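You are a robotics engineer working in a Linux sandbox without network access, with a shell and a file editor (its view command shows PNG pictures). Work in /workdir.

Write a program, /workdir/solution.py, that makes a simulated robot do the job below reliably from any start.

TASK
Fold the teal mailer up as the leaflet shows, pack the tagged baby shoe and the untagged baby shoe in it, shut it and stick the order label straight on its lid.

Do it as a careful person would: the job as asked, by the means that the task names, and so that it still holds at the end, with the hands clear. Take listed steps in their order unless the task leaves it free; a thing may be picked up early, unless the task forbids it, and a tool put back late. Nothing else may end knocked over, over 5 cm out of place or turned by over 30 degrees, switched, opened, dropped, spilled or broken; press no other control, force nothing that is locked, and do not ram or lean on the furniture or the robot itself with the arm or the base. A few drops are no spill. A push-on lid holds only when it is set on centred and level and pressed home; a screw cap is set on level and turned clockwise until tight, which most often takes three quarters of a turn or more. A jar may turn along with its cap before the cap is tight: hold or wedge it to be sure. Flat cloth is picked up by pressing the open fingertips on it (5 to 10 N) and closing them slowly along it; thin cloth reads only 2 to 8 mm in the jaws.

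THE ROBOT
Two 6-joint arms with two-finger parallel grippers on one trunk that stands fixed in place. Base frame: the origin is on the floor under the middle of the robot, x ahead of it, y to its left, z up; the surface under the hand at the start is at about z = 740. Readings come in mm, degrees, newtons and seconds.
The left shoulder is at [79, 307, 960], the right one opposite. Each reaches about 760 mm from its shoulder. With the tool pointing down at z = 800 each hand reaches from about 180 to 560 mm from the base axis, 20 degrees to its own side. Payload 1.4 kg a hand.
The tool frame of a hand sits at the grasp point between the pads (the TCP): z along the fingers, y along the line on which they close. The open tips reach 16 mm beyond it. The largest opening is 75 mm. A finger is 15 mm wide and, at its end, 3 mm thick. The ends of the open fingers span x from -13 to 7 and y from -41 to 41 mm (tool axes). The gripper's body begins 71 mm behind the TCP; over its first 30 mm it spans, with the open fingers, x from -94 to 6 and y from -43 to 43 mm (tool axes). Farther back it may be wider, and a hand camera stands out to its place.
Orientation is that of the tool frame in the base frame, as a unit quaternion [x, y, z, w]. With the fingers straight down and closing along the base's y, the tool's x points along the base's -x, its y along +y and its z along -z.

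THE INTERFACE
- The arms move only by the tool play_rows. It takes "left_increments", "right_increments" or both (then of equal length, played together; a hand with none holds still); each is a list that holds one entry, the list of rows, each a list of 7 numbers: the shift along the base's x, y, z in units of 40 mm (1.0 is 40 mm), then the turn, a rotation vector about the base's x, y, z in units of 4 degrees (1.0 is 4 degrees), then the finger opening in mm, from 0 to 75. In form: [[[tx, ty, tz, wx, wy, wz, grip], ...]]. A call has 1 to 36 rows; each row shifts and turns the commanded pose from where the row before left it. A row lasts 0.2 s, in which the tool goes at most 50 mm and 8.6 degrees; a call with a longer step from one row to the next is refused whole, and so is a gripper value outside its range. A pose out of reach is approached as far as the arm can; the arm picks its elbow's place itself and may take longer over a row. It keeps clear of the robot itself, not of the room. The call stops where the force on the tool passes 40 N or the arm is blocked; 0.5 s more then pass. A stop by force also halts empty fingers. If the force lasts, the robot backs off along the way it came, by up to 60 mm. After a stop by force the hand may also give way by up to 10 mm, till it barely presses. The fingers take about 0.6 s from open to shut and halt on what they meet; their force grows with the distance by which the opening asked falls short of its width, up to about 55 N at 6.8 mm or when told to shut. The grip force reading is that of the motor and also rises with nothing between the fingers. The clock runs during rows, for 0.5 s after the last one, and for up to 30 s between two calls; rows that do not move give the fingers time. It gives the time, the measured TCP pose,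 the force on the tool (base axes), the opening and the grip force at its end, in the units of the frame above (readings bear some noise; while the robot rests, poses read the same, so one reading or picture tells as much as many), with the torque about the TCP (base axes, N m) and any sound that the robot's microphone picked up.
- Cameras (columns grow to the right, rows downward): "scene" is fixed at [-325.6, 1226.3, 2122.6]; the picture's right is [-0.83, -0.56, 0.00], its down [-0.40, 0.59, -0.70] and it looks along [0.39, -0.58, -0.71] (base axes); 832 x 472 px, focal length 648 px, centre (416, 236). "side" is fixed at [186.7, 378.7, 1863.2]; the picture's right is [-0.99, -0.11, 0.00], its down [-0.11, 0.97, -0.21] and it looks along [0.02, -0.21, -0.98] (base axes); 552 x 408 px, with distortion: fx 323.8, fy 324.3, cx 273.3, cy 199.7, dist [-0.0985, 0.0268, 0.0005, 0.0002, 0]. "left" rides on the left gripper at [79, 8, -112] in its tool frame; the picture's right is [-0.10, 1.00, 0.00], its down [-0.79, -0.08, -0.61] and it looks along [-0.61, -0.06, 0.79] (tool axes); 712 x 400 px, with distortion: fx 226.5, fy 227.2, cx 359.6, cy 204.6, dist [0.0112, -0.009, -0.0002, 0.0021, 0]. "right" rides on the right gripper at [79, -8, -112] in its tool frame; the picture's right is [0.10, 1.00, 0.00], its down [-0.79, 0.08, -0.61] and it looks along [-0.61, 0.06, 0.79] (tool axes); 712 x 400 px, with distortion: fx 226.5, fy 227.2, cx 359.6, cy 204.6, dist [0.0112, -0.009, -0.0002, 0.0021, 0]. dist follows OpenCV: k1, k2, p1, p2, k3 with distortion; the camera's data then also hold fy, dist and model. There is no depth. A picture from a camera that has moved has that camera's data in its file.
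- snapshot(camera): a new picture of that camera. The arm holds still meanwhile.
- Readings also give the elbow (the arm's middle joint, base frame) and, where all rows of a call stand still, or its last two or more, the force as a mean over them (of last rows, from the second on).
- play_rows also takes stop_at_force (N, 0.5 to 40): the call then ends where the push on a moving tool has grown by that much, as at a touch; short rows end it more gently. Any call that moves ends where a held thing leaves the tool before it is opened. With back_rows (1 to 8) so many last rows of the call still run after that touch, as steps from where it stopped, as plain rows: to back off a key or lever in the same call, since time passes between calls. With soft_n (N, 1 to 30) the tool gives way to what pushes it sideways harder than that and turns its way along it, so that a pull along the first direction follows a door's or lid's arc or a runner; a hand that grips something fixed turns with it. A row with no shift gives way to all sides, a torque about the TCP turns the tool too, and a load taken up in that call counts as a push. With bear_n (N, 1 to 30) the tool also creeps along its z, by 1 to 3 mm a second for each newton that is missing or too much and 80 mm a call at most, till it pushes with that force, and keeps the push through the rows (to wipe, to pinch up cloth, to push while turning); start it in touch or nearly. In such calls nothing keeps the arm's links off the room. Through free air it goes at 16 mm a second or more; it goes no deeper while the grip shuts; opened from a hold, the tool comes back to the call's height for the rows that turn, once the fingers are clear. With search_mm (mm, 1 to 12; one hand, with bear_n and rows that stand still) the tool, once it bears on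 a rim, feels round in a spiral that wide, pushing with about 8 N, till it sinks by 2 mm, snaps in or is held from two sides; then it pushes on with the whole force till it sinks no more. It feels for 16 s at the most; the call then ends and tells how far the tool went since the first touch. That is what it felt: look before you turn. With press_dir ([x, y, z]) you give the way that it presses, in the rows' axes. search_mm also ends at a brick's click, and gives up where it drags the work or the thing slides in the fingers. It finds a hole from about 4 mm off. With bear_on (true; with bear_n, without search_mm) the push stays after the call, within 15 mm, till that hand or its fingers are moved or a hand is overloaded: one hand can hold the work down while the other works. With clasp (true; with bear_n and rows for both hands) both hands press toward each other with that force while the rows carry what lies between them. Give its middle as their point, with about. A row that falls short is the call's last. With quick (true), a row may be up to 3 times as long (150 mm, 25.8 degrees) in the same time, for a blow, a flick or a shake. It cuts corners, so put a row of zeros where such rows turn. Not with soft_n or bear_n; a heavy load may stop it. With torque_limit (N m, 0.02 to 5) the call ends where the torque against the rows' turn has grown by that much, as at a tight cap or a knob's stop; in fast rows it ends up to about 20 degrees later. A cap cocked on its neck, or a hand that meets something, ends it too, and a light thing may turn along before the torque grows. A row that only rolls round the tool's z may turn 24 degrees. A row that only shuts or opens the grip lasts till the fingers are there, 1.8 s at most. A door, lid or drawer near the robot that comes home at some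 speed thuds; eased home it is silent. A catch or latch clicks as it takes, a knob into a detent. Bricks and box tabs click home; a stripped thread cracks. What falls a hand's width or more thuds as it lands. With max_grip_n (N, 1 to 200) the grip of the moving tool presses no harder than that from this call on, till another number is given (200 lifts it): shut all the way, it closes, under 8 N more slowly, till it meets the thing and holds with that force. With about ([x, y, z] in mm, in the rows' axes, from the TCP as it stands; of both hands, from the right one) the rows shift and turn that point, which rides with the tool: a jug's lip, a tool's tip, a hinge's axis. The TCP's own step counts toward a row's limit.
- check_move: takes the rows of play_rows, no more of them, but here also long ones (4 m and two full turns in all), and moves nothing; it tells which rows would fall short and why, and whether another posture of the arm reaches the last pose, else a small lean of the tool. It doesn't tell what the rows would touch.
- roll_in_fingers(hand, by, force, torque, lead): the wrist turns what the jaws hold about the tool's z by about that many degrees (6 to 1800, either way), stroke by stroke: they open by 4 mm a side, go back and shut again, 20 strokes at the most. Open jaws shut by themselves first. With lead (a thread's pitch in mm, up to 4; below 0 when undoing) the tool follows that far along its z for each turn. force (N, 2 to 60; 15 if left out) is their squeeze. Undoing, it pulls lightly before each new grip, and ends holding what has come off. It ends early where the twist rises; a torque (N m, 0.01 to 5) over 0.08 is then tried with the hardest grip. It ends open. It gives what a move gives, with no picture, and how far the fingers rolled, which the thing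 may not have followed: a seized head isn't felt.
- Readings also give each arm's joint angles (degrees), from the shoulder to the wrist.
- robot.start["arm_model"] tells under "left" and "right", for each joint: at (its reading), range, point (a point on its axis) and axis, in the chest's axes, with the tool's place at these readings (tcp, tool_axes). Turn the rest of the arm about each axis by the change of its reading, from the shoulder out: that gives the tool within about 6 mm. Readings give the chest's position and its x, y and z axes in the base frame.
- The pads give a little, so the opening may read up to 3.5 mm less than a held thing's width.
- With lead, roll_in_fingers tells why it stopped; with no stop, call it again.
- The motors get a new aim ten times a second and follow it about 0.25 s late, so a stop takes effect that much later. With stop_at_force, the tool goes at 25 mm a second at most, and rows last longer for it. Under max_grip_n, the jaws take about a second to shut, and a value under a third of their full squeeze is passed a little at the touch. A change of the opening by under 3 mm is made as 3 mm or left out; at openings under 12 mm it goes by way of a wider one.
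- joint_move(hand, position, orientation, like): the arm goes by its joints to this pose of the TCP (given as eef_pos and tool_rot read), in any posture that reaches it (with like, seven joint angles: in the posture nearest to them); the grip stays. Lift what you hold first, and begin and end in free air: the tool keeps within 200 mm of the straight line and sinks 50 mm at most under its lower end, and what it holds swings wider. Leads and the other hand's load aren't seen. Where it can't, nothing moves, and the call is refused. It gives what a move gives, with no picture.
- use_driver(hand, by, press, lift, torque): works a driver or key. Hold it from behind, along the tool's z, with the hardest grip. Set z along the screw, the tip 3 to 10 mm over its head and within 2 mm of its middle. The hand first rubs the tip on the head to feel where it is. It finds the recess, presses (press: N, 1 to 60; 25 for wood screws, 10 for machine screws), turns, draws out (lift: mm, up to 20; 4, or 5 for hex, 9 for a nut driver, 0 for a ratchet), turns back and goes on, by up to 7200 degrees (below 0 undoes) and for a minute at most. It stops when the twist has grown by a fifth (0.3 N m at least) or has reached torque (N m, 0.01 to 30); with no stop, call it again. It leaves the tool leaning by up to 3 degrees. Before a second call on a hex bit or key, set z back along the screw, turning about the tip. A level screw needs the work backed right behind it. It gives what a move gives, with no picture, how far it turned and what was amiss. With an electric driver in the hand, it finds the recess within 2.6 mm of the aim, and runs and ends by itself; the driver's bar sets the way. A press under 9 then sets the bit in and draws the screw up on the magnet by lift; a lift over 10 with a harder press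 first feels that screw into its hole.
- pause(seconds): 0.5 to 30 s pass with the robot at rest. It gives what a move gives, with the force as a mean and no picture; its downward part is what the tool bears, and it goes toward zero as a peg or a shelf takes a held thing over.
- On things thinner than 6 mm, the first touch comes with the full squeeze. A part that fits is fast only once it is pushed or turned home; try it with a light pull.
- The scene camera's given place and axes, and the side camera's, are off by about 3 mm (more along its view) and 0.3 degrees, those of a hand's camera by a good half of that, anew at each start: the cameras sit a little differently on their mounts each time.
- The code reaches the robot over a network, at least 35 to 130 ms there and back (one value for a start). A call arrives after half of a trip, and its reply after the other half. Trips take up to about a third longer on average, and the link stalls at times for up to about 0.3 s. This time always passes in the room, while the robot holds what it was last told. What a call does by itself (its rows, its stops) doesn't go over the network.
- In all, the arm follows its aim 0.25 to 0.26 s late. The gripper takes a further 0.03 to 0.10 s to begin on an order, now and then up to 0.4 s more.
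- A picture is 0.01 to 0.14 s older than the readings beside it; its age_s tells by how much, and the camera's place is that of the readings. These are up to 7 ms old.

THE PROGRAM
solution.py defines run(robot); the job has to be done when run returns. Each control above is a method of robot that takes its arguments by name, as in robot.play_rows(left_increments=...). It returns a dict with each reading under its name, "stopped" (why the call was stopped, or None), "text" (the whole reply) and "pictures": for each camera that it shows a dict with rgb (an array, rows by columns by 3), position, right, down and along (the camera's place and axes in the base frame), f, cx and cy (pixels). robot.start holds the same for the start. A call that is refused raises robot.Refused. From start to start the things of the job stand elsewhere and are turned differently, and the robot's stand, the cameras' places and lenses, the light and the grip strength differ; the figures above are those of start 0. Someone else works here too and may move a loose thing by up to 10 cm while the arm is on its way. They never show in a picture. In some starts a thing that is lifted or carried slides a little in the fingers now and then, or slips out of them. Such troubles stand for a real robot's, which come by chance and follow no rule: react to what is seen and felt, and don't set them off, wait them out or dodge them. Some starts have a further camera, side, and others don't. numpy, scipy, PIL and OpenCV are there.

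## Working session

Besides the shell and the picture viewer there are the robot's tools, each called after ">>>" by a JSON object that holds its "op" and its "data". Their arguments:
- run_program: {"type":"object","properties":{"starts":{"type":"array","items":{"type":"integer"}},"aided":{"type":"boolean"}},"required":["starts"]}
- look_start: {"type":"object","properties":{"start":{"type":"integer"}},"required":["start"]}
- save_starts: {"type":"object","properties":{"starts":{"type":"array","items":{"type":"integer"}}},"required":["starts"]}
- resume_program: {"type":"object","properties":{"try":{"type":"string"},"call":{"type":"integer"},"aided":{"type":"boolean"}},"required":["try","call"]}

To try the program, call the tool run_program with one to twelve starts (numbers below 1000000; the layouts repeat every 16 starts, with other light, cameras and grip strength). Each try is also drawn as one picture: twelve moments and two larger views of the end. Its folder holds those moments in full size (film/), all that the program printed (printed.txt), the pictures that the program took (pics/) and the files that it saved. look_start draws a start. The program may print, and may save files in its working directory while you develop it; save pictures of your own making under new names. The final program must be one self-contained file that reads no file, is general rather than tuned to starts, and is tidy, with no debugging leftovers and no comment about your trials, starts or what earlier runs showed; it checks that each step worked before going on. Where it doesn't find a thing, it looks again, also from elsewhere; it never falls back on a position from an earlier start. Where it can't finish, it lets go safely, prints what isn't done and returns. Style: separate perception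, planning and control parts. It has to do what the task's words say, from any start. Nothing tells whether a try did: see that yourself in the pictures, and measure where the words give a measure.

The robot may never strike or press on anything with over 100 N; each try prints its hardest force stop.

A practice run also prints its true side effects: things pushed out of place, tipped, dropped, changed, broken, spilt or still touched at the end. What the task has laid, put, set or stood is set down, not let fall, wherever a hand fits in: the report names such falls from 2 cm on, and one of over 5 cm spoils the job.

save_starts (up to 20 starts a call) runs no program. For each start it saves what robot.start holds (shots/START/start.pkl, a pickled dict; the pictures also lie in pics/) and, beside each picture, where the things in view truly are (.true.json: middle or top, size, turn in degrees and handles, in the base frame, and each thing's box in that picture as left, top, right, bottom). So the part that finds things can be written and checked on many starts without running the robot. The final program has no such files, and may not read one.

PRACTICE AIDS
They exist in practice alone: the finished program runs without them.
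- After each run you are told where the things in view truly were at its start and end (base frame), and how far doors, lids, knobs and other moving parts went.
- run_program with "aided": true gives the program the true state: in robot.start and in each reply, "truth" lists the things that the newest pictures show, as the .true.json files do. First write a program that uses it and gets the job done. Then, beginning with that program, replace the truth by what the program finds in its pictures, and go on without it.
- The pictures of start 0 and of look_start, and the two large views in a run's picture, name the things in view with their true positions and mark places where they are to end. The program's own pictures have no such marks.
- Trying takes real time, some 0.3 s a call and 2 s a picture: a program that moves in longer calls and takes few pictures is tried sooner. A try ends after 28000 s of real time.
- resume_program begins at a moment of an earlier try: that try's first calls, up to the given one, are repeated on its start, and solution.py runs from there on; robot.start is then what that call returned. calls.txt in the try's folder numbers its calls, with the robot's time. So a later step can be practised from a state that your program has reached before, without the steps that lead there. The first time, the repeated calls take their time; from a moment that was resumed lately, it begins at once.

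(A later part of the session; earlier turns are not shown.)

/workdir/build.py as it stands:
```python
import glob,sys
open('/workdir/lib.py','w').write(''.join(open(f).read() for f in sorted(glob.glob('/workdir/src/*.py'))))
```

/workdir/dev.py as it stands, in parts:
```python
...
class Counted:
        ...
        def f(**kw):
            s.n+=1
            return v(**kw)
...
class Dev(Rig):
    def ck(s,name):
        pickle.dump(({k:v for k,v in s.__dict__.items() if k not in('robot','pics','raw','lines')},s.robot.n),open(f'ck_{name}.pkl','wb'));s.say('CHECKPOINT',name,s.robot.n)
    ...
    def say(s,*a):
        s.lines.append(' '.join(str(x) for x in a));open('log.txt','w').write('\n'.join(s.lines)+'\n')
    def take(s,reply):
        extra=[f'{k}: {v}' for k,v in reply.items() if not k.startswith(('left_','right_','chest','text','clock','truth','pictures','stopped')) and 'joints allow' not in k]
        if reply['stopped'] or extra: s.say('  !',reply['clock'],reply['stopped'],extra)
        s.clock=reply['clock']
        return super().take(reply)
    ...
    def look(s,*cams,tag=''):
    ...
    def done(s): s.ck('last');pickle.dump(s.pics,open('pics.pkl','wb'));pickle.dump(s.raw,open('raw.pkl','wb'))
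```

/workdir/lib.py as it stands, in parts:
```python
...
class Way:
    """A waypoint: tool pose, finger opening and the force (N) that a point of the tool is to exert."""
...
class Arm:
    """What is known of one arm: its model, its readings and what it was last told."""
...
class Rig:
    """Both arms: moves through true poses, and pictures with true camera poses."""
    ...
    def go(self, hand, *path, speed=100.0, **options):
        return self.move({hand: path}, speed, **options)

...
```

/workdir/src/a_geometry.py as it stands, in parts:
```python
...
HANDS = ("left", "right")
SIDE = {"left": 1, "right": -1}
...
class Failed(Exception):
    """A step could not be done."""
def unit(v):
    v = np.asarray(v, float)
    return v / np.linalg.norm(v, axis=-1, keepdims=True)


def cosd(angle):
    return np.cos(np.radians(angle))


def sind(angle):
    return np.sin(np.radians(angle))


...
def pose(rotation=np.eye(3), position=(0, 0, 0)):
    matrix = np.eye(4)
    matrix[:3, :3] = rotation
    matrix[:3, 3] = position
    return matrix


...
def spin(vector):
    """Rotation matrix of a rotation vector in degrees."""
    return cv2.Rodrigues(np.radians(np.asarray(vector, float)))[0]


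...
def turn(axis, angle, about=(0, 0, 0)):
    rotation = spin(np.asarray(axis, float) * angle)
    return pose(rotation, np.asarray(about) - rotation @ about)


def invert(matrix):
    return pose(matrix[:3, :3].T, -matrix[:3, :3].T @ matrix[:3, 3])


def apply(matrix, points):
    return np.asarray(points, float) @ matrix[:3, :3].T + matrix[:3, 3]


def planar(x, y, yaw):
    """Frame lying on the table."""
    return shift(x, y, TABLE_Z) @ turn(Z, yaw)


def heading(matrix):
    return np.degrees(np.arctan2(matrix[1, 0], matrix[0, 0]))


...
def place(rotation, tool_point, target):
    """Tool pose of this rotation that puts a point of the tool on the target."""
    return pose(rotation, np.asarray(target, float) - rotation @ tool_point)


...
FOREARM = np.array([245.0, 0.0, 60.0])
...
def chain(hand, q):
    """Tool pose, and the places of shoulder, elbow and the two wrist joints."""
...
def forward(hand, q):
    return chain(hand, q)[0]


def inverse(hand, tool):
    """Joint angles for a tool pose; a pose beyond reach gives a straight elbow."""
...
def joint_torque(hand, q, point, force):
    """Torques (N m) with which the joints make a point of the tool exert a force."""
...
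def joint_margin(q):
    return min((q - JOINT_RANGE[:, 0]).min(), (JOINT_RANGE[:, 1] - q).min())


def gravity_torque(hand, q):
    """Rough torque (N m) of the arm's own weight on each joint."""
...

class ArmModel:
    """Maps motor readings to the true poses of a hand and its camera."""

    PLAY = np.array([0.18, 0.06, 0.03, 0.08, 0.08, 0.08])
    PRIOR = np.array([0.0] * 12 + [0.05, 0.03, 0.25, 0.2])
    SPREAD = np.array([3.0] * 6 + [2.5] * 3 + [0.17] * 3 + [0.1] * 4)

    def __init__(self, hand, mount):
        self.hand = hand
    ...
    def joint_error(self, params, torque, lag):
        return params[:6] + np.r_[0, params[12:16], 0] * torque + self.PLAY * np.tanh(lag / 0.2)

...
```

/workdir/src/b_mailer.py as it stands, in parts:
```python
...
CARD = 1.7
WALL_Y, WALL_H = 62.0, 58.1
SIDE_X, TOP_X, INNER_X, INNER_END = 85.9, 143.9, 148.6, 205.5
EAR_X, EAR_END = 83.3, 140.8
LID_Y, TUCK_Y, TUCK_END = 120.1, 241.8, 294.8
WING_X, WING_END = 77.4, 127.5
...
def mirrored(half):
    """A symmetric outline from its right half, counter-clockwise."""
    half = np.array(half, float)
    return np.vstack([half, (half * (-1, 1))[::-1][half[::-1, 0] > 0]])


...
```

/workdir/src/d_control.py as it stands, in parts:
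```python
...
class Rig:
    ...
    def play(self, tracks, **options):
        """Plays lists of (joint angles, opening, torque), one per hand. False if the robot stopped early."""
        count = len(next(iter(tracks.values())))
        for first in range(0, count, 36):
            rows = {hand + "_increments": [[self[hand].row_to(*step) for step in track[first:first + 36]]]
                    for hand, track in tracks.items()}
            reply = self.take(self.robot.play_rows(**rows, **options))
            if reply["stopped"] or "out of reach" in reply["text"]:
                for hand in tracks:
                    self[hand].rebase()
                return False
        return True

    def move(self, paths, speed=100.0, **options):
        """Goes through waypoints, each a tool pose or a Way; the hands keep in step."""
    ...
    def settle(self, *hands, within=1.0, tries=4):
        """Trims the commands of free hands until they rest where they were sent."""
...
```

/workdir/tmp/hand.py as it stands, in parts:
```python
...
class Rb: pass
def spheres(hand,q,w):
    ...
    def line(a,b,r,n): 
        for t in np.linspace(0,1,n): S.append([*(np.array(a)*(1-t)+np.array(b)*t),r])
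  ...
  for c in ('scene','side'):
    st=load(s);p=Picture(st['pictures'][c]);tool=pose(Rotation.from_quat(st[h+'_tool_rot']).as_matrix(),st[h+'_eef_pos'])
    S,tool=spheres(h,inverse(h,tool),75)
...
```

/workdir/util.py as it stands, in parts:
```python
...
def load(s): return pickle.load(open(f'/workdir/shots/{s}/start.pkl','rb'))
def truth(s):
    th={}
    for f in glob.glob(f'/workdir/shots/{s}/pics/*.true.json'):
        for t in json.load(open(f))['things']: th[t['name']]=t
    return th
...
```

View /workdir/tmp/o.png

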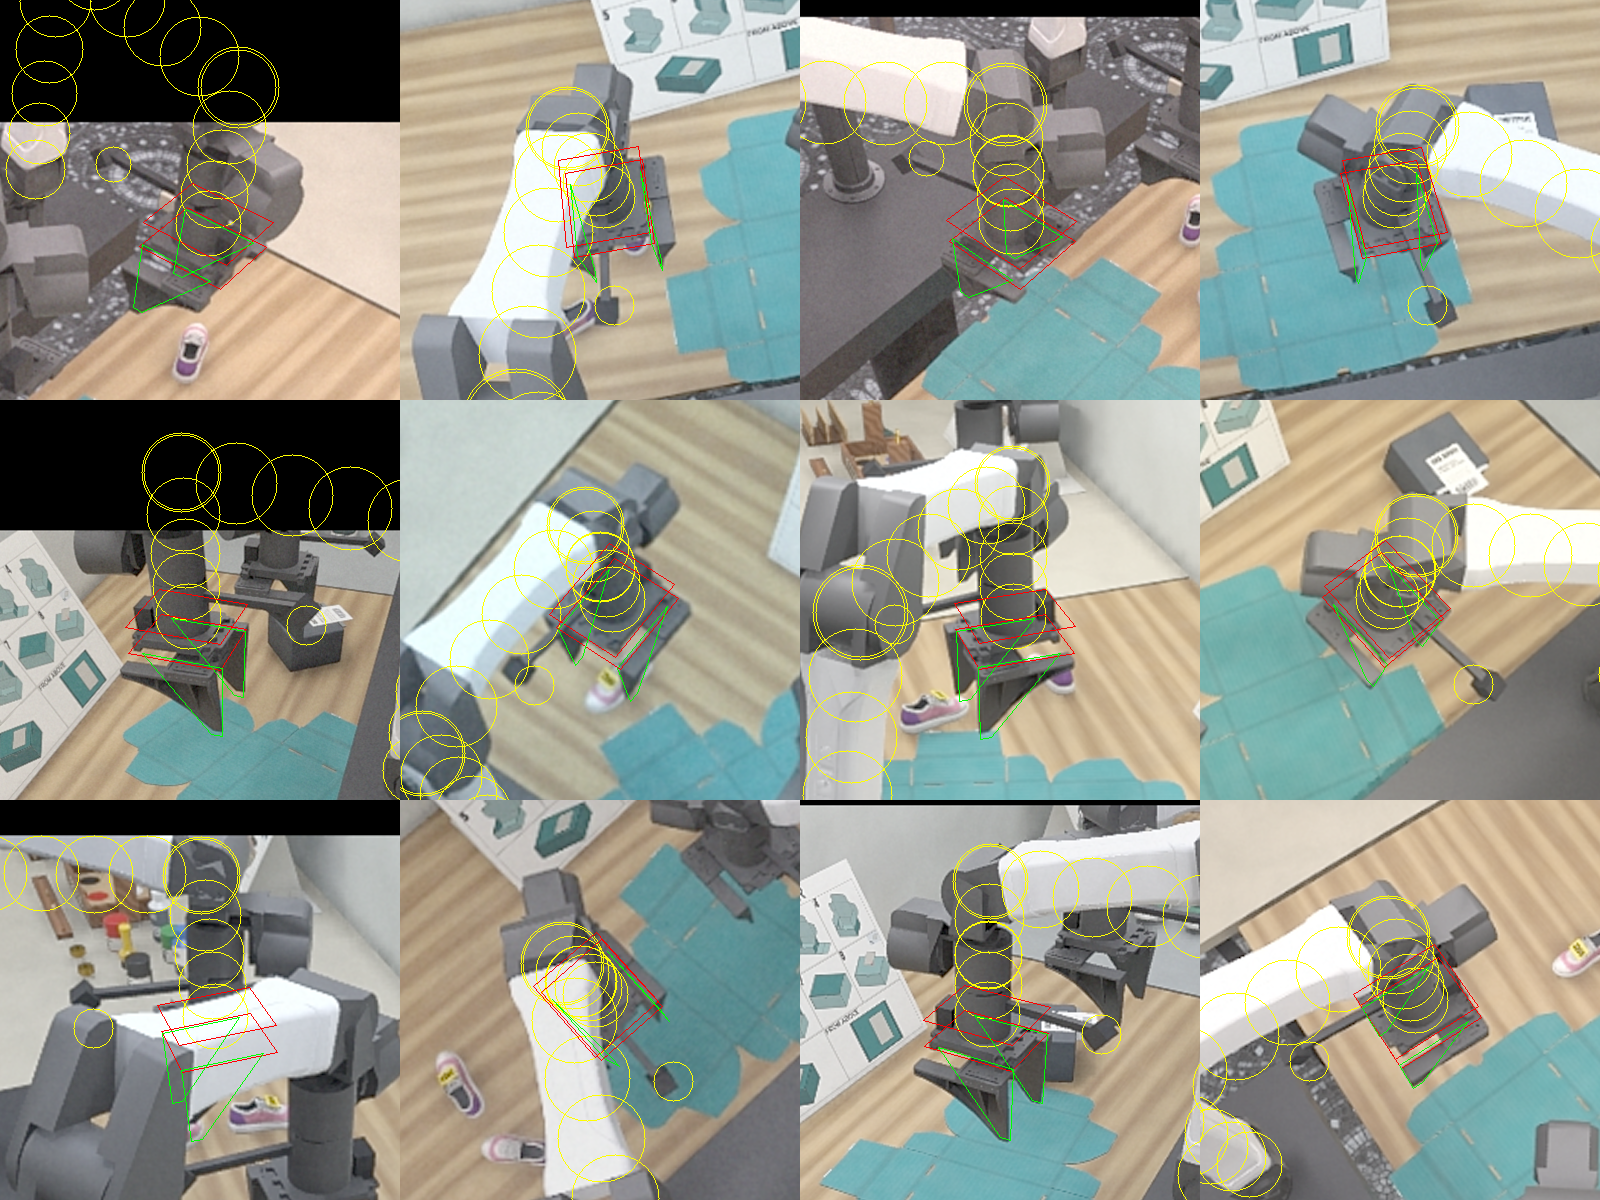

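```bash
cd /workdir; python3 - <<'E'
s=open('src/a_geometry.py').read()
s=s.replace('''class ArmModel:''','''def beads(a, b, radius, count):
    """Spheres (x, y, z, radius) along a line."""
    return np.c_[np.linspace(a, b, count), np.broadcast_to(radius, count)]


_FINGER = np.vstack([beads((3, 2, 13), (-3, 11, -60), np.linspace(3, 12, 8), 8),
                     beads((-5, 2, 13), (-74, 11, -60), np.linspace(3, 12, 10), 10),
                     beads((-20, 8, -40), (-35, 8, -40), 9, 2), beads((-20, 11, -60), (-56, 11, -60), 12, 3)])
_BODY = np.vstack([beads((-78, y, -86), (-10, y, -86), 20, 4) for y in (-27, 0, 27)]
                  + [beads((-44, 0, -120), (-44, 0, -175), 33, 3), beads((0, 0, -125), (65, 0, -125), 15, 4),
                     [[88, 0, -124, 24]]])


def arm_spheres(hand, q, opening):
    """Spheres that cover an arm from the elbow on; the fingers come first."""
    tool, (shoulder, elbow, wrist, cross) = chain(hand, q)
    local = np.vstack([(_FINGER + (0, opening / 2, 0, 0)) * (1, sign, 1, 1) for sign in (1, -1)] + [_BODY])
    swing = spin(Z * -SIDE[hand] * q[0])
    ahead = np.cross(swing[:, 1], unit(wrist - cross))
    crook = elbow + swing @ spin(Y * (q[1] + q[2] - 90)) @ (50, 0, FOREARM[2])
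    return np.vstack([np.c_[apply(tool, local[:, :3]), local[:, 3]],
                      beads(cross + 45 * ahead, cross + 72 * ahead, 37, 2), [[*wrist, 50]],
                      beads(crook, wrist, 38, 5), [[*elbow, 50]]])


def clearance(a, b):
    """Smallest gap between two sets of spheres."""
    return (np.linalg.norm(a[:, None, :3] - b[:, :3], axis=2) - a[:, 3:] - b[:, 3]).min()


class ArmModel:''')
open('src/a_geometry.py','w').write(s)
s=open('src/b_mailer.py').read()
s+='''

def _panels():
    """Name -> (parent, a point on the crease, the way the flat panel runs from it, corners)."""
    panels = {
        "base": (None, (0, 0), (0, 0), mirrored([(SIDE_X, -WALL_Y), (SIDE_X, WALL_Y)])),
        "front": ("base", (0, -WALL_Y), (0, -1), mirrored(_FRONT + [(EAR_X, -WALL_Y)])),
        "back": ("base", (0, WALL_Y), (0, 1), mirrored([(EAR_X, WALL_Y), (EAR_X, LID_Y)])),
        "lid": ("back", (0, LID_Y), (0, 1), mirrored([(WING_X, LID_Y), (WING_X, TUCK_Y)])),
        "tuck": ("lid", (0, TUCK_Y), (0, 1), mirrored(_TUCK))}
    ear = np.array(_EAR + [(EAR_X, 64.0)])
    halves = {
        "front ear": ("front", EAR_X, (ear * (1, -1))),
        "back ear": ("back", EAR_X, ear[::-1]),
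        "outer": ("base", SIDE_X, [(SIDE_X, -WALL_Y), (TOP_X, -WALL_Y), (TOP_X, WALL_Y), (SIDE_X, WALL_Y)]),
        "top": ("outer", TOP_X, [(TOP_X, -60.0), (INNER_X, -59.7), (INNER_X, 59.7), (TOP_X, 60.0)]),
        "inner": ("top", INNER_X, _INNER),
        "wing": ("lid", WING_X, [(WING_X, 121.5)] + _WING)}
    for hand in HANDS:
        sign = -SIDE[hand]
        for name, (parent, x, corners) in halves.items():
            parent = parent if parent in panels else f"{hand} {parent}"
            panels[f"{hand} {name}"] = (parent, (sign * x, 0), (sign, 0), (np.array(corners) * (sign, 1))[::sign])
    return panels


PANELS = _panels()


class Mailer:
    """Where the mailer lies and how far each of its creases is folded."""

    def __init__(self, frame, folds=None):
        self.frame = frame
        self.folds = {name: 0.0 for name in PANELS} | (folds or {})

    def with_folds(self, folds):
        return Mailer(self.frame, self.folds | folds)

    def panel_frames(self):
        """For each panel the pose that takes its place in the flat blank to the room."""
        frames = {None: self.frame}
        for name, (parent, crease, run, _) in PANELS.items():
            frames[name] = frames[parent] @ turn((run[1], -run[0], 0), self.folds[name], (*crease, CARD / 2))
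        del frames[None]
        return frames

    def polygons(self):
        return {name: apply(frame, np.c_[PANELS[name][3], np.full(len(PANELS[name][3]), CARD / 2)])
                for name, frame in self.panel_frames().items()}
'''
open('src/b_mailer.py','w').write(s)
E
python3 build.py
cat >> dev.py <<'E'

LONG={'F':'front','B':'back','lid':'lid','T':'tuck'}
for s_ in HANDS:
    for k,v in (('front ear','fe'),('back ear','be'),('outer','o'),('top','t'),('inner','i'),('wing','w')): LONG[s_[0].upper()+v]=s_+' '+k
def folds(**kw): return {LONG[k]:v for k,v in kw.items()}
R0=np.array([[0,-1,0],[-1,0,0],[0,0,-1.]])
def att(inward=0,ahead=0,yaw=0):
    """right-side attitude in the mailer frame: pointing inward/ahead by these tilts, turned by yaw (ccw) first"""
    return spin([ahead,inward,0])@spin(Z*yaw)@R0
def mway(B,hand,R,tp,p,push=(0,0,0),w=None):
    s=-SIDE[hand];M=np.diag([s,1,1.]);N=np.diag([1,s,1.]);tp=N@tp
    return Way(B@place(M@R@N,tp,M@p),w,B[:3,:3]@M@push,tp)
def panel_gaps(m,S):
    out={}
    for n,F in m.panel_frames().items():
        L=apply(invert(F),S[:,:3]);poly=PANELS[n][3].astype(np.float32)
        d=np.array([max(0,-cv2.pointPolygonTest(poly,(float(x),float(y)),True)) for x,y,_ in L])
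        g=np.hypot(d,L[:,2]-CARD/2)-S[:,3];out[n]=(g.min(),g.argmin())
    return out
INV={v:k for k,v in LONG.items()}|{'base':'base'}
def audit(tag,ways,m=None,near=6):
    """ways: {hand: Way}"""
    S={};txt=tag
    for h,w in ways.items():
        q=inverse(h,w.tool);S[h]=arm_spheres(h,q,w.opening or 0);qq=q+joint_torque(h,q,w.point,w.push)/Arm.STIFFNESS
        txt+=f' | {h[0]} q{q.round().astype(int)} mg {joint_margin(q):.0f}/{joint_margin(qq):.0f} tab {(S[h][46:,2]-S[h][46:,3]).min()-740:.0f} xmin {(S[h][:-8,0]-S[h][:-8,3]).min():.0f}'
        if m: txt+=' '+' '.join(f'{INV[n]}:{g:.0f}#{i}' for n,(g,i) in panel_gaps(m,S[h]).items() if g<near)
    if len(S)==2: txt+=f' | hh {clearance(*S.values()):.0f}'
    print(txt)
E
cat > tmp/t1.py <<'E'
import sys;sys.path.insert(0,'/workdir')
from dev import *
for xc in (300,420,480):
  B=planar(xc,0,-90);print('xc',xc)
  for hi,ha,hy in((35,15,0),(45,20,20)):
    H=mway(B,'left',att(hi,ha,hy),[0,0,16],[55,-30,CARD],[0,0,-20],0)
    audit('edge',{'left':H,'right':mway(B,'right',att(-3),[0,3,16],[141,85,0],[-3.5,0,0])},Mailer(B))
    for a in (0,45,90,120,146):
        p=[70,62+43*cosd(a),43*sind(a)+2]
        audit(f'B{a}',{'left':H,'right':mway(B,'right',att(58),[0,0,16],p,5*a/146*np.array([0,-sind(a),cosd(a)]))},Mailer(B,folds(B=a-8)))
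E
python3 tmp/t1.py
```

```text
xc 300
edge | l q[ 34  25 151 -29  70  40] mg 24/22 tab 49 xmin 127 base:-2#0 | r q[24 44 96 40 93 24] mg 48/50 tab 81 xmin 273 Rbe:-1#0 | hh 183
B0 | l q[ 34  25 151 -29  70  40] mg 24/22 tab 49 xmin 127 base:-2#0 | r q[ 11  53 106   4  34  20] mg 32/32 tab 13 xmin 293 B:4#23 | hh 172
B45 | l q[ 34  25 151 -29  70  40] mg 24/22 tab 49 xmin 127 base:-2#0 | r q[ 11  46 111   5  34  21] mg 32/30 tab 44 xmin 280 B:-2#32 lid:1#32 Rbe:-1#32 Rw:-10#17 | hh 162
B90 | l q[ 34  25 151 -29  70  40] mg 24/22 tab 49 xmin 127 base:-2#0 | r q[ 12  40 120   1  34  22] mg 32/31 tab 56 xmin 250 B:-2#31 lid:3#9 Rbe:2#26 Rw:-4#57 | hh 148
B120 | l q[ 34  25 151 -29  70  40] mg 24/22 tab 49 xmin 127 base:-2#0 lid:-0#46 Lw:-19#50 | r q[ 13  39 126  -5  34  24] mg 32/33 tab 50 xmin 228 B:-3#8 lid:2#1 Rbe:-6#26 Rw:-3#3 | hh 139
B146 | l q[ 34  25 151 -29  70  40] mg 24/22 tab 49 xmin 127 base:-2#0 lid:-6#49 Lw:-20#49 | r q[ 14  40 130 -10  35  25] mg 33/35 tab 37 xmin 214 B:-3#1 lid:3#1 Rbe:-5#25 Rw:4#1 | hh 132
edge | l q[ 33  30 158 -53  66  23] mg 17/15 tab 23 xmin 129 base:-3#0 | r q[24 44 96 40 93 24] mg 48/50 tab 81 xmin 273 Rbe:-1#0 | hh 189
B0 | l q[ 33  30 158 -53  66  23] mg 17/15 tab 23 xmin 129 base:-3#0 | r q[ 11  53 106   4  34  20] mg 32/32 tab 13 xmin 293 B:4#23 | hh 175
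B45 | l q[ 33  30 158 -53  66  23] mg 17/15 tab 23 xmin 129 base:-3#0 | r q[ 11  46 111   5  34  21] mg 32/30 tab 44 xmin 280 B:-2#32 lid:1#32 Rbe:-1#32 Rw:-10#17 | hh 166
B90 | l q[ 33  30 158 -53  66  23] mg 17/15 tab 23 xmin 129 base:-3#0 | r q[ 12  40 120   1  34  22] mg 32/31 tab 56 xmin 250 B:-2#31 lid:3#9 Rbe:2#26 Rw:-4#57 | hh 149
B120 | l q[ 33  30 158 -53  66  23] mg 17/15 tab 23 xmin 129 base:-3#0 Lw:-7#50 | r q[ 13  39 126  -5  34  24] mg 32/33 tab 50 xmin 228 B:-3#8 lid:2#1 Rbe:-6#26 Rw:-3#3 | hh 139
B146 | l q[ 33  30 158 -53  66  23] mg 17/15 tab 23 xmin 129 base:-3#0 lid:-6#37 Lw:-19#52 | r q[ 14  40 130 -10  35  25] mg 33/35 tab 37 xmin 214 B:-3#1 lid:3#1 Rbe:-5#25 Rw:4#1 | hh 132
xc 420
edge | l q[ 23  37 123  -9  65  30] mg 52/49 tab 49 xmin 247 base:-2#0 | r q[19 71 44 66 93 19] mg 22/21 tab 81 xmin 393 Rbe:-1#0 | hh 183
B0 | l q[ 23  37 123  -9  65  30] mg 52/49 tab 49 xmin 247 base:-2#0 | r q[ 8 75 57 35 33 16] mg 31/31 tab 13 xmin 413 B:4#23 | hh 172
B45 | l q[ 23  37 123  -9  65  30] mg 52/49 tab 49 xmin 247 base:-2#0 | r q[ 9 67 65 34 33 16] mg 31/30 tab 44 xmin 400 B:-2#32 lid:1#32 Rbe:-1#32 Rw:-10#17 | hh 162
B90 | l q[ 23  37 123  -9  65  30] mg 52/49 tab 49 xmin 247 base:-2#0 | r q[ 9 59 79 27 33 17] mg 31/30 tab 56 xmin 370 B:-2#31 lid:3#9 Rbe:2#26 Rw:-4#57 | hh 148
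B120 | l q[ 23  37 123  -9  65  30] mg 52/49 tab 49 xmin 247 base:-2#0 lid:-0#46 Lw:-19#50 | r q[10 56 88 21 33 18] mg 31/32 tab 50 xmin 348 B:-3#8 lid:2#1 Rbe:-6#26 Rw:-3#3 | hh 139
B146 | l q[ 23  37 123  -9  65  30] mg 52/49 tab 49 xmin 247 base:-2#0 lid:-6#49 Lw:-20#49 | r q[10 55 93 16 33 18] mg 31/34 tab 37 xmin 334 B:-3#1 lid:3#1 Rbe:-5#25 Rw:4#1 | hh 132
edge | l q[ 22  38 131 -28  58  14] mg 44/41 tab 23 xmin 249 base:-3#0 | r q[19 71 44 66 93 19] mg 22/21 tab 81 xmin 393 Rbe:-1#0 | hh 189
B0 | l q[ 22  38 131 -28  58  14] mg 44/41 tab 23 xmin 249 base:-3#0 | r q[ 8 75 57 35 33 16] mg 31/31 tab 13 xmin 413 B:4#23 | hh 175
B45 | l q[ 22  38 131 -28  58  14] mg 44/41 tab 23 xmin 249 base:-3#0 | r q[ 9 67 65 34 33 16] mg 31/30 tab 44 xmin 400 B:-2#32 lid:1#32 Rbe:-1#32 Rw:-10#17 | hh 166
B90 | l q[ 22  38 131 -28  58  14] mg 44/41 tab 23 xmin 249 base:-3#0 | r q[ 9 59 79 27 33 17] mg 31/30 tab 56 xmin 370 B:-2#31 lid:3#9 Rbe:2#26 Rw:-4#57 | hh 149
B120 | l q[ 22  38 131 -28  58  14] mg 44/41 tab 23 xmin 249 base:-3#0 Lw:-7#50 | r q[10 56 88 21 33 18] mg 31/32 tab 50 xmin 348 B:-3#8 lid:2#1 Rbe:-6#26 Rw:-3#3 | hh 139
B146 | l q[ 22  38 131 -28  58  14] mg 44/41 tab 23 xmin 249 base:-3#0 lid:-6#37 Lw:-19#52 | r q[10 55 93 16 33 18] mg 31/34 tab 37 xmin 334 B:-3#1 lid:3#1 Rbe:-5#25 Rw:4#1 | hh 132
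xc 480
edge | l q[ 20  45 106   1  63  26] mg 61/65 tab 49 xmin 307 base:-2#0 | r q[17 86 14 81 93 17] mg -8/-8 tab 78 xmin 415 Rt:2#0 Ri:-3#23 | hh 184
B0 | l q[ 20  45 106   1  63  26] mg 61/65 tab 49 xmin 307 base:-2#0 | r q[ 8 95 14 59 33 14] mg -8/-8 tab 15 xmin 449 B:2#23 Rbe:5#23 | hh 160
B45 | l q[ 20  45 106   1  63  26] mg 61/65 tab 49 xmin 307 base:-2#0 | r q[ 8 92 14 62 33 14] mg -8/-8 tab 44 xmin 450 B:4#33 Rbe:1#33 Rw:-5#36 | hh 158
B90 | l q[ 20  45 106   1  63  26] mg 61/65 tab 49 xmin 307 base:-2#0 | r q[ 8 75 47 46 33 15] mg 25/25 tab 56 xmin 430 B:-2#31 lid:3#9 Rbe:2#26 Rw:-4#57 | hh 148
B120 | l q[ 20  45 106   1  63  26] mg 61/65 tab 49 xmin 307 base:-2#0 lid:-0#46 Lw:-19#50 | r q[ 9 68 61 37 33 16] mg 31/32 tab 50 xmin 409 B:-3#8 lid:2#1 Rbe:-6#26 Rw:-3#3 | hh 139
B146 | l q[ 20  45 106   1  63  26] mg 61/65 tab 49 xmin 307 base:-2#0 lid:-6#49 Lw:-20#49 | r q[ 9 67 68 32 33 16] mg 31/34 tab 37 xmin 394 B:-3#1 lid:3#1 Rbe:-5#25 Rw:4#1 | hh 132
edge | l q[ 19  44 115 -17  56  11] mg 54/56 tab 23 xmin 309 base:-3#0 | r q[17 86 14 81 93 17] mg -8/-8 tab 78 xmin 415 Rt:2#0 Ri:-3#23 | hh 185
B0 | l q[ 19  44 115 -17  56  11] mg 54/56 tab 23 xmin 309 base:-3#0 | r q[ 8 95 14 59 33 14] mg -8/-8 tab 15 xmin 449 B:2#23 Rbe:5#23 | hh 161
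B45 | l q[ 19  44 115 -17  56  11] mg 54/56 tab 23 xmin 309 base:-3#0 | r q[ 8 92 14 62 33 14] mg -8/-8 tab 44 xmin 450 B:4#33 Rbe:1#33 Rw:-5#36 | hh 161
B90 | l q[ 19  44 115 -17  56  11] mg 54/56 tab 23 xmin 309 base:-3#0 | r q[ 8 75 47 46 33 15] mg 25/25 tab 56 xmin 430 B:-2#31 lid:3#9 Rbe:2#26 Rw:-4#57 | hh 149
B120 | l q[ 19  44 115 -17  56  11] mg 54/56 tab 23 xmin 309 base:-3#0 Lw:-7#50 | r q[ 9 68 61 37 33 16] mg 31/32 tab 50 xmin 409 B:-3#8 lid:2#1 Rbe:-6#26 Rw:-3#3 | hh 139
B146 | l q[ 19  44 115 -17  56  11] mg 54/56 tab 23 xmin 309 base:-3#0 lid:-6#37 Lw:-19#52 | r q[ 9 67 68 32 33 16] mg 31/34 tab 37 xmin 394 B:-3#1 lid:3#1 Rbe:-5#25 Rw:4#1 | hh 132
```

```bash
cd /workdir; cat > tmp/t1.py <<'E'
import sys;sys.path.insert(0,'/workdir')
from dev import *
B=pickle.load(open('tmp/cal3.pkl','rb'))[1];print(B[:3,3],heading(B))
for a,t,ps,ro in((0,70,30,0),(0,68,0,0),(25,66,30,0),(25,66,10,10),(50,62,20,15),(50,62,0,25),(75,58,0,35),(75,55,15,25),(100,50,0,45),(100,50,0,60),(120,45,0,70)):
    p=[70,62+40*cosd(a),40*sind(a)+3*(a==0)]
    R=spin(Y*(t-70))@spin(X*ro)@att(70)@spin(Y*ps)
    audit(f'B{a} t{t} ps{ps} ro{ro}',{'right':mway(B,'right',R,[0,-37.5,16],p,5*a/146*np.array([0,-sind(a),cosd(a)]),75)},Mailer(B,folds(B=a,Rbe=20)),near=8)
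print((att(70)@spin(Y*30))[:,2])
E
python3 tmp/t1.py
```

```text
[431.  -50.9 740. ] -87.72706729153764
B0 t70 ps30 ro0 | r q[  7  98  14 124  32 -49] mg -36/-36 tab 9 xmin 368 Rbe:-1#40
B0 t68 ps0 ro0 | r q[ 3 83 38 57 22  3] mg 16/16 tab 31 xmin 428 B:-2#23 lid:4#32 Rbe:-10#29 Rw:2#33
B25 t66 ps30 ro0 | r q[  7  96  14 121  34 -43] mg -33/-34 tab 28 xmin 374 Rbe:3#40
B25 t66 ps10 ro10 | r q[  5  92  14  84  26 -17] mg -8/-8 tab 51 xmin 423 B:-2#33 lid:6#33 Rbe:-9#29 Rw:-9#39
B50 t62 ps20 ro15 | r q[  7  89  14  96  33 -28] mg -8/-10 tab 73 xmin 411 B:3#35 Rbe:-6#35 Rw:-16#46
B50 t62 ps0 ro25 | r q[ 5 54 85 17 28 -2] mg 26/25 tab 61 xmin 387 B:-3#23 lid:4#32 Rbe:-8#28 Rw:-1#38
B75 t58 ps0 ro35 | r q[ 6 46 99  6 32 -6] mg 30/29 tab 57 xmin 367 B:-2#23 lid:6#32 Rbe:-7#26 Rw:-12#50
B75 t55 ps15 ro25 | r q[  9  64  56  61  39 -20] mg 27/24 tab 93 xmin 405 B:-4#24 lid:-10#16 T:-4#17 Rbe:-4#24 Rw:-19#55
B100 t50 ps0 ro45 | r q[  9  38 110   0  40 -14] mg 38/37 tab 53 xmin 348 B:-2#24 lid:-12#17 T:-8#17 Rbe:-5#25 Rw:-14#55
B100 t50 ps0 ro60 | r q[  9  36 120 -16  38 -22] mg 36/35 tab 23 xmin 354 B:-2#24 lid:6#32 Rbe:-5#25 Rw:-17#50
B120 t45 ps0 ro70 | r q[ 11  34 128 -23  42 -31] mg 40/39 tab 12 xmin 349 B:-4#24 lid:-4#17 T:-2#17 Rbe:-4#24 Rw:-15#52
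[-0.8 -0.5 -0.3]
```

```bash
cd /workdir; cat > tmp/t1.py <<'E'
import sys;sys.path.insert(0,'/workdir')
from dev import *
B=pickle.load(open('tmp/cal3.pkl','rb'))[1]
for a,t,ps,ro in((0,68,30,0),(25,68,30,0),(50,68,30,0),(50,68,20,10),(75,68,30,10),(75,68,15,20),(90,68,15,30),(90,68,0,40),(100,64,10,40),(110,64,0,50)):
    p=[72,62+38*cosd(a),38*sind(a)+3*(a==0)]
    R=spin(Y*(t-70))@spin(X*ro)@att(70)@spin(Y*-ps)
    audit(f'B{a} t{t} ps{ps} ro{ro}',{'right':mway(B,'right',R,[0,-37.5,16],p,5*a/146*np.array([0,-sind(a),cosd(a)]),75)},Mailer(B,folds(B=a,Rbe=30)),near=8)
E
python3 tmp/t1.py
```

```text
B0 t68 ps30 ro0 | r q[  4  57 107 -42  38  52] mg 36/36 tab 28 xmin 366 B:-2#23 Rbe:-5#25 Ro:5#30 Rt:7#30
B25 t68 ps30 ro0 | r q[  4  54 109 -41  38  52] mg 36/35 tab 41 xmin 362 B:-3#23 Rbe:-8#29
B50 t68 ps30 ro0 | r q[  4  50 113 -41  38  52] mg 36/34 tab 54 xmin 352 B:-1#23 Rbe:-7#29
B50 t68 ps20 ro10 | r q[  3  52 108 -34  29  40] mg 27/26 tab 51 xmin 359 B:-2#23 Rbe:-7#26
B75 t68 ps30 ro10 | r q[  4  50 122 -59  38  52] mg 29/30 tab 50 xmin 329 B:-0#31 Rbe:-5#29
B75 t68 ps15 ro20 | r q[  3  50 113 -37  26  32] mg 24/22 tab 44 xmin 346 B:-1#23 Rbe:-6#26
B90 t68 ps15 ro30 | r q[  3  50 121 -55  26  31] mg 24/21 tab 20 xmin 334 B:-0#23 Rbe:-5#26 Rw:-0#17
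B90 t68 ps0 ro40 | r q[  3  46 109 -14  22  -1] mg 20/18 tab 25 xmin 356 B:-1#23 Rbe:-3#24 Rw:-5#54
B100 t64 ps10 ro40 | r q[  4  46 122 -45  26  14] mg 24/22 tab 12 xmin 335 B:-0#23 Rbe:-5#25 Rw:-7#17
B110 t64 ps0 ro50 | r q[  4  42 119 -24  26  -7] mg 24/22 tab 10 xmin 343 B:-1#24 lid:-4#14 Rbe:-3#24 Rw:-13#55
```

```bash
cd /workdir; cat >> dev.py <<'E'
def _w(s,h,R,tp,p,push=(0,0,0),w=None): return mway(s.B,h,R,np.array(tp,float),np.array(p,float),np.array(push,float),w)
def _now(s,h,tp): sg=-SIDE[h];return (apply(invert(s.B)@s[h].tool,np.array(tp)*(1,sg,1))*(sg,1,1)).round(1)
def _press(s,h,R,xy,f=18,z=CARD,tp=(0,0,16),w=0):
    s.go(h,s.w(h,R,tp,[*xy,z+25],w=w),speed=150);s.settle(h,within=2,tries=2)
    s.go(h,s.w(h,R,tp,[*xy,z+2]),s.w(h,R,tp,[*xy,z],[0,0,-3]),speed=40);s.go(h,s.w(h,R,tp,[*xy,z],[0,0,-f]),speed=40)
Dev.w=_w;Dev.now=_now;Dev.press=_press
_take=Dev.take
def take(s,reply):
    n=len(s.lines);out=_take(s,reply)
    if len(s.lines)>n:
        s.warn=getattr(s,'warn',0)+1
        if s.warn>12: raise Failed('too many warnings')
    return out
Dev.take=take
E
cat > solution.py <<'E'
import sys
sys.path.insert(0,'/workdir')
from dev import *
def run(robot):
    r=Dev(robot)
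    try: exp(r)
    finally: r.done()
def exp(r):
    h='right';H=att(40,15,10)
    r.move({'left':[r.w('left',H,[0,0,16],[55,-30,120],w=0)],h:[r.w(h,att(-3),[0,3,16],[148,84,120],w=0)]},speed=200)
    r.press('left',H,[55,-30]);r.say('holder',r.now('left',[0,0,16]));r.ck('held')
    R=att(-3);tp=[0,3,16]
    r.go(h,r.w(h,R,tp,[148,84,15]),speed=150);r.go(h,r.w(h,R,tp,[147,84,5]),speed=40);r.settle(h,within=2,tries=2)
    r.go(h,r.w(h,R,tp,[147,84,0],[0,0,-2]),r.w(h,R,tp,[141,84,0],[-4,0,-2]),speed=15);r.say(r.now(h,tp))
    r.go(h,r.w(h,R,tp,[141,84,0],[-3,0,0]),r.w(h,R,tp,[141,84,3],[-3,0,0]),speed=10);r.say(r.now(h,tp))
    r.go(h,r.w(h,R,tp,[140.5,84,8],[-3,0,0]),speed=12);r.say(r.now(h,tp));r.look(h)
    r.go(h,*[r.w(h,R,tp,[83.3+57.5*cosd(a),84,57.5*sind(a)],[-2,0,0]) for a in (20,35,50,60)],speed=25);r.say(r.now(h,tp));r.look(h)
    r.go(h,r.w(h,R,tp,[135,84,45]),r.w(h,R,tp,[160,84,30]),speed=60);r.look(h);r.ck('ear')
    tp=[0,-37.5,16]
    def RS(t,ps,ro): return spin(Y*(t-70))@spin(X*ro)@att(70)@spin(Y*-ps)
    R=RS(70,30,0)
    r.go(h,r.w(h,att(35),tp,[170,90,70],w=75),r.w(h,R,tp,[150,95,30]),speed=150);r.settle(h,within=2,tries=2)
    r.go(h,r.w(h,R,tp,[148,98,6]),speed=40);r.settle(h,within=1.5,tries=2);r.say(r.now(h,tp));r.look(h)
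    r.go(h,r.w(h,R,tp,[98,102,3],[0,0,-.5]),speed=40);r.say(r.now(h,tp));r.look(h)
    r.go(h,r.w(h,R,tp,[92,102,10],[0,0,.7]),r.w(h,R,tp,[70,101,12],[-1,0,1]),speed=25);r.say(r.now(h,tp));r.look(h,'scene');r.ck('under')
    for a,t,ps,ro in((30,70,30,0),(50,70,30,0),(70,68,25,10),(88,68,18,25)):
        r.go(h,r.w(h,RS(t,ps,ro),tp,[70,62+40*cosd(a),40*sind(a)],5*a/146*np.array([0,-sind(a),cosd(a)])),speed=30);r.say(a,r.now(h,tp));r.look(h)
    r.look('scene','left');r.ck('up')
E
```

```text
(no output)
```

>>> {"op": "run_program", "data": {"starts": [3], "aided": true}}

```text
start 3: the program crashed; ended at 0 s after 0 calls; force stops 0; side effects: none; picture: runs/016_start3/film.png
truly, at the start (base frame, mm): teal mailer middle [431.0, -43.0, 741.0], turned -87.0 degrees; tagged baby shoe middle [430.0, 258.0, 761.0], turned 87.0 degrees; teal mailer inside top [435.0, -43.0, 742.0], turned -87.0 degrees; untagged baby shoe middle [610.0, 205.0, 761.0], turned -59.0 degrees; order label middle [542.0, -427.0, 815.0], turned -55.0 degrees; teal mailer right front ear middle [347.0, -159.0, 741.0], turned to -0.0 degrees (shut 90.0, open 0.0); teal mailer left front ear middle [335.0, 63.0, 741.0], turned to -0.0 degrees (shut 90.0, open 0.0); teal mailer right wall top middle [439.0, -189.0, 741.0], turned to 0.0 degrees (shut 90.0, open 0.0); teal mailer right outer wall middle [437.0, -158.0, 741.0], turned to 0.0 degrees (shut 90.0, open 0.0); teal mailer right inner wall middle [440.0, -220.0, 741.0], turned to 0.0 degrees (shut 90.0, open 0.0); teal mailer left wall top middle [423.0, 103.0, 741.0], turned to 0.0 degrees (shut 90.0, open 0.0); teal mailer left inner wall middle [421.0, 134.0, 741.0], turned to 0.0 degrees (shut 90.0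, open 0.0); teal mailer left outer wall middle [425.0, 72.0, 741.0], turned to 0.0 degrees (shut 90.0, open 0.0); teal mailer front wall middle [340.0, -48.0, 741.0], turned to 0.0 degrees (shut 90.0, open 0.0); teal mailer right back ear middle [526.0, -149.0, 741.0], turned to 0.0 degrees (shut 90.0, open 0.0); teal mailer left back ear middle [514.0, 73.0, 741.0], turned to 0.0 degrees (shut 90.0, open 0.0)
truly, at the end (base frame, mm): teal mailer middle [431.0, -43.0, 741.0], turned -87.0 degrees; tagged baby shoe middle [430.0, 258.0, 761.0], turned 87.0 degrees; teal mailer inside top [435.0, -43.0, 742.0], turned -87.0 degrees; untagged baby shoe middle [610.0, 205.0, 761.0], turned -59.0 degrees; order label middle [542.0, -427.0, 815.0], turned -55.0 degrees; teal mailer right front ear middle [347.0, -159.0, 741.0], turned to -0.0 degrees (shut 90.0, open 0.0); teal mailer left front ear middle [335.0, 63.0, 741.0], turned to -0.0 degrees (shut 90.0, open 0.0); teal mailer right wall top middle [439.0, -189.0, 741.0], turned to 0.0 degrees (shut 90.0, open 0.0); teal mailer right outer wall middle [437.0, -158.0, 741.0], turned to 0.0 degrees (shut 90.0, open 0.0); teal mailer right inner wall middle [440.0, -220.0, 741.0], turned to 0.0 degrees (shut 90.0, open 0.0); teal mailer left wall top middle [423.0, 103.0, 741.0], turned to 0.0 degrees (shut 90.0, open 0.0); teal mailer left inner wall middle [421.0, 134.0, 741.0], turned to 0.0 degrees (shut 90.0, open 0.0); teal mailer left outer wall middle [425.0, 72.0, 741.0], turned to 0.0 degrees (shut 90.0, open 0.0); teal mailer front wall middle [340.0, -48.0, 741.0], turned to 0.0 degrees (shut 90.0, open 0.0); teal mailer right back ear middle [526.0, -149.0, 741.0], turned to 0.0 degrees (shut 90.0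, open 0.0); teal mailer left back ear middle [514.0, 73.0, 741.0], turned to 0.0 degrees (shut 90.0, open 0.0)
truly, parts that move: teal mailer right front ear turns from 90 (shut) to 0 (open) degrees: -0 at the start, -0 to -0 on the way, -0 at the end; teal mailer left front ear turns from 90 (shut) to 0 (open) degrees: -0 at the start, -0 to -0 on the way, -0 at the end; teal mailer right wall top turns from 90 (shut) to 0 (open) degrees: 0 at the start, 0 to 0 on the way, 0 at the end; teal mailer right outer wall turns from 90 (shut) to 0 (open) degrees: 0 at the start, 0 to 0 on the way, 0 at the end; teal mailer right inner wall turns from 90 (shut) to 0 (open) degrees: 0 at the start, 0 to 0 on the way, 0 at the end; teal mailer left wall top turns from 90 (shut) to 0 (open) degrees: 0 at the start, 0 to 0 on the way, 0 at the end; teal mailer left inner wall turns from 90 (shut) to 0 (open) degrees: 0 at the start, 0 to 0 on the way, 0 at the end; teal mailer left outer wall turns from 90 (shut) to 0 (open) degrees: 0 at the start, 0 to 0 on the way, 0 at the end
Traceback (most recent call last):
  File "solution.py", line 6, in run
    try: exp(r)
         ~~~^^^
  File "solution.py", line 10, in exp
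    r.move({'left':[r.w('left',H,[0,0,16],[55,-30,120],w=0)],h:[r.w(h,att(-3),[0,3,16],[148,84,120],w=0)]},speed=200)
    ~~~~~~^^^^^^^^^^^^^^^^^^^^^^^^^^^^^^^^^^^^^^^^^^^^^^^^^^^^^^^^^^^^^^^^^^^^^^^^^^^^^^^^^^^^^^^^^^^^^^^^^^^^^^^^^^^
  File "/workdir/lib.py", line 625, in move
    raise Failed(f"the {hand} hand cannot reach where it is needed")
lib.Failed: the right hand cannot reach where it is needed
```

```bash
cd /workdir; cat $(ls -d runs/* | tail -1)/log.txt
```

```text
CHECKPOINT last 0
```

```bash
cd /workdir; cat > dry.py <<'E'
"""kinematic dry run of solution.py: python3 dry.py [start]"""
import sys,os,runpy
sys.path.insert(0,'/workdir')
import dev
from dev import *
from util import load,truth
class Fake:
    Refused=RuntimeError
    def __init__(s,n):
        s.start=load(n);s.start['truth']=list(truth(n).values());s.r={k:v for k,v in s.start.items() if k.startswith(('left_','right_'))};s.t=0
        s.cmd={h:pose(Rotation.from_quat(s.start[h+'_tool_rot']).as_matrix(),s.start[h+'_eef_pos']) for h in HANDS};s.worst={}
    def reply(s): return dict(s.r,stopped=None,text='',clock=s.t,truth=s.start['truth'],pictures=s.start['pictures'])
    def snapshot(s,camera): return s.reply()
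    def pause(s,seconds): return s.reply()
    def play_rows(s,**k):
        for h in HANDS:
            for row in k.get(h+'_increments',[[]])[0]:
                assert np.linalg.norm(row[:3])*40<=50*(3 if k.get('quick') else 1) and np.linalg.norm(row[3:6])*4<=8.6*(3 if k.get('quick') else 1),('row too long',row)
                s.t+=.2
        for h in HANDS:
            a=s.rig[h];q=a.aim;T=forward(h,q);s.r[h+'_eef_pos']=T[:3,3];s.r[h+'_tool_rot']=Rotation.from_matrix(T[:3,:3]).as_quat();s.r[h+'_width']=a.opening
        return s.reply()
F=Fake(int(sys.argv[1]) if len(sys.argv)>1 else 3)
play=Rig.play;W={}
def checked(s,tracks,**o):
    F.rig=s
    import traceback
    line=[f.lineno for f in traceback.extract_stack() if f.filename.endswith('solution.py')][-1]
    for i in range(len(next(iter(tracks.values())))):
        S={};v={}
        for h in HANDS:
            q,w,tq=tracks[h][i] if h in tracks else (s[h].aim,s[h].opening,s[h].torque)
            qt=q+s[h].model.joint_error(s[h].model.params,gravity_torque(h,q),0.);S[h]=arm_spheres(h,qt,w)
            if h in tracks: v['mg'+h[0]]=(joint_margin(q+tq/Arm.STIFFNESS),6);v['tab'+h[0]]=((S[h][46:,2]-S[h][46:,3]).min()-740,6);v['xmin'+h[0]]=((S[h][:-7,0]-S[h][:-7,3]).min(),130)
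        v['hh']=(clearance(*S.values()),15)
        for k,(x,lim) in v.items():
            if x<lim: W[line,k]=min(W.get((line,k),1e9),x)
    return play(s,tracks,**o)
Rig.play=checked
Dev.done=lambda s:None;Dev.ck=lambda s,n:None;Dev.say=lambda s,*a:s.lines.append('')
os.chdir('/workdir/tmp')
try: runpy.run_path('/workdir/solution.py')['run'](F)
finally: print('dry: time',round(F.t),{f'L{l} {k}':round(v) for (l,k),v in W.items()})
E
sed -i 's/att(-3)/att(-3,20)/g; s/\[0,3,16\]/[3,3,16]/g; s/\[148,84,120\]/[148,84,80]/' solution.py; python3 dry.py 2>&1 | tail -5
```

```text
dry: time 23 {}
```

>>> {"op": "run_program", "data": {"starts": [3], "aided": true}}

```text
start 3: the program ran to its end; ended at 39 s after 38 calls; force stops 0; side effects: mailer is still touched; picture: runs/017_start3/film.png
truly, at the start (base frame, mm): teal mailer middle [431.0, -43.0, 741.0], turned -87.0 degrees; tagged baby shoe middle [430.0, 258.0, 761.0], turned 87.0 degrees; teal mailer inside top [435.0, -43.0, 742.0], turned -87.0 degrees; untagged baby shoe middle [610.0, 205.0, 761.0], turned -59.0 degrees; order label middle [542.0, -427.0, 815.0], turned -55.0 degrees; teal mailer right front ear middle [347.0, -159.0, 741.0], turned to -0.0 degrees (shut 90.0, open 0.0); teal mailer left front ear middle [335.0, 63.0, 741.0], turned to -0.0 degrees (shut 90.0, open 0.0); teal mailer right wall top middle [439.0, -189.0, 741.0], turned to 0.0 degrees (shut 90.0, open 0.0); teal mailer right outer wall middle [437.0, -158.0, 741.0], turned to 0.0 degrees (shut 90.0, open 0.0); teal mailer right inner wall middle [440.0, -220.0, 741.0], turned to 0.0 degrees (shut 90.0, open 0.0); teal mailer left wall top middle [423.0, 103.0, 741.0], turned to 0.0 degrees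 (shut 90.0, open 0.0); teal mailer left inner wall middle [421.0, 134.0, 741.0], turned to 0.0 degrees (shut 90.0, open 0.0); teal mailer left outer wall middle [425.0, 72.0, 741.0], turned to 0.0 degrees (shut 90.0, open 0.0); teal mailer front wall middle [340.0, -48.0, 741.0], turned to 0.0 degrees (shut 90.0, open 0.0); teal mailer right back ear middle [526.0, -149.0, 741.0], turned to 0.0 degrees (shut 90.0, open 0.0); teal mailer left back ear middle [514.0, 73.0, 741.0], turned to 0.0 degrees (shut 90.0, open 0.0)
truly, at the end (base frame, mm): teal mailer middle [432.0, -43.0, 741.0], turned -87.0 degrees; tagged baby shoe middle [430.0, 258.0, 761.0], turned 87.0 degrees; teal mailer inside top [436.0, -43.0, 742.0], turned -87.0 degrees; untagged baby shoe middle [610.0, 205.0, 761.0], turned -59.0 degrees; order label middle [542.0, -427.0, 815.0], turned -55.0 degrees; teal mailer left outer wall middle [425.0, 72.0, 741.0], turned to 0.0 degrees (shut 90.0, open 0.0); teal mailer left front ear middle [336.0, 62.0, 741.0], turned to 0.0 degrees (shut 90.0, open 0.0); teal mailer front wall middle [341.0, -49.0, 741.0], turned to 0.1 degrees (shut 90.0, open 0.0); teal mailer left wall top middle [423.0, 103.0, 741.0], turned to -0.0 degrees (shut 90.0, open 0.0); teal mailer right outer wall middle [439.0, -158.0, 741.0], turned to 0.1 degrees (shut 90.0, open 0.0); teal mailer right back ear middle [528.0, -148.0, 741.0], turned to -0.0 degrees (shut 90.0, open 0.0); teal mailer right wall top middle [441.0, -189.0, 741.0], turned to -0.0 degrees (shut 90.0, open 0.0); teal mailer back wall middle [523.0, -38.0, 741.0], turned to -0.0 degrees (shut 90.0, open 0.0); teal mailer left inner wall middle [421.0, 134.0, 741.0], turned to -0.0 degrees (shut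 90.0, open 0.0); teal mailer left back ear middle [514.0, 73.0, 741.0], turned to 0.0 degrees (shut 90.0, open 0.0); teal mailer right inner wall middle [443.0, -220.0, 741.0], turned to -0.0 degrees (shut 90.0, open 0.0)
truly, parts that move: teal mailer right front ear turns from 90 (shut) to 0 (open) degrees: -0 at the start, -0 to -0 on the way, -0 at the end; teal mailer left front ear turns from 90 (shut) to 0 (open) degrees: -0 at the start, -0 to -0 on the way, 0 at the end; teal mailer right wall top turns from 90 (shut) to 0 (open) degrees: 0 at the start, 0 to 0 on the way, -0 at the end; teal mailer right outer wall turns from 90 (shut) to 0 (open) degrees: 0 at the start, 0 to 0.1 on the way, 0.1 at the end; teal mailer right inner wall turns from 90 (shut) to 0 (open) degrees: 0 at the start, 0 to 0 on the way, -0 at the end; teal mailer left wall top turns from 90 (shut) to 0 (open) degrees: 0 at the start, 0 to 0 on the way, -0 at the end; teal mailer left inner wall turns from 90 (shut) to 0 (open) degrees: 0 at the start, 0 to 0 on the way, -0 at the end; teal mailer left outer wall turns from 90 (shut) to 0 (open) degrees: 0 at the start, 0 to 0 on the way, 0 at the end
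```

```bash
cd /workdir; cat $(ls -d runs/* | tail -1)/log.txt
```

```text
holder [ 57.5 -36.    1.7]
CHECKPOINT held 6
[139.1  82.    0.2]
[139.5  82.4   2.2]
[139.7  82.8   3.4]
LOOK 0  [431.0, -43.0, 741.0] -87.0 tilt 0 {'Rbe': 2.7}
[99.5 86.8 49. ]
LOOK 1  [431.0, -43.0, 741.0] -87.0 tilt 0 {'Rbe': 0.3}
LOOK 2  [431.0, -43.0, 741.0] -87.0 tilt 0 {'Rbe': 0.3}
CHECKPOINT ear 18
[147.8  96.7   5.3]
LOOK 3  [431.0, -43.0, 741.0] -87.0 tilt 0 {'Rbe': 0.3}
[100.8 103.    3.2]
LOOK 4  [432.0, -43.0, 741.0] -87.0 tilt 0 {}
[67.4 99.4 13.3]
LOOK 5  [432.0, -43.0, 741.0] -87.0 tilt 0 {}
CHECKPOINT under 28
30 [68.1 94.5 18.7]
LOOK 7  [432.0, -43.0, 741.0] -87.0 tilt 0 {}
50 [68.  82.9 28. ]
LOOK 8  [432.0, -43.0, 741.0] -87.0 tilt 0 {}
70 [65.4 64.  32.4]
LOOK 9  [432.0, -43.0, 741.0] -87.0 tilt 0 {}
88 [64.  45.4 32.1]
LOOK 10  [432.0, -43.0, 741.0] -87.0 tilt 0 {}
LOOK 11  [432.0, -43.0, 741.0] -87.0 tilt 0 {}
CHECKPOINT up 38
CHECKPOINT last 38
```

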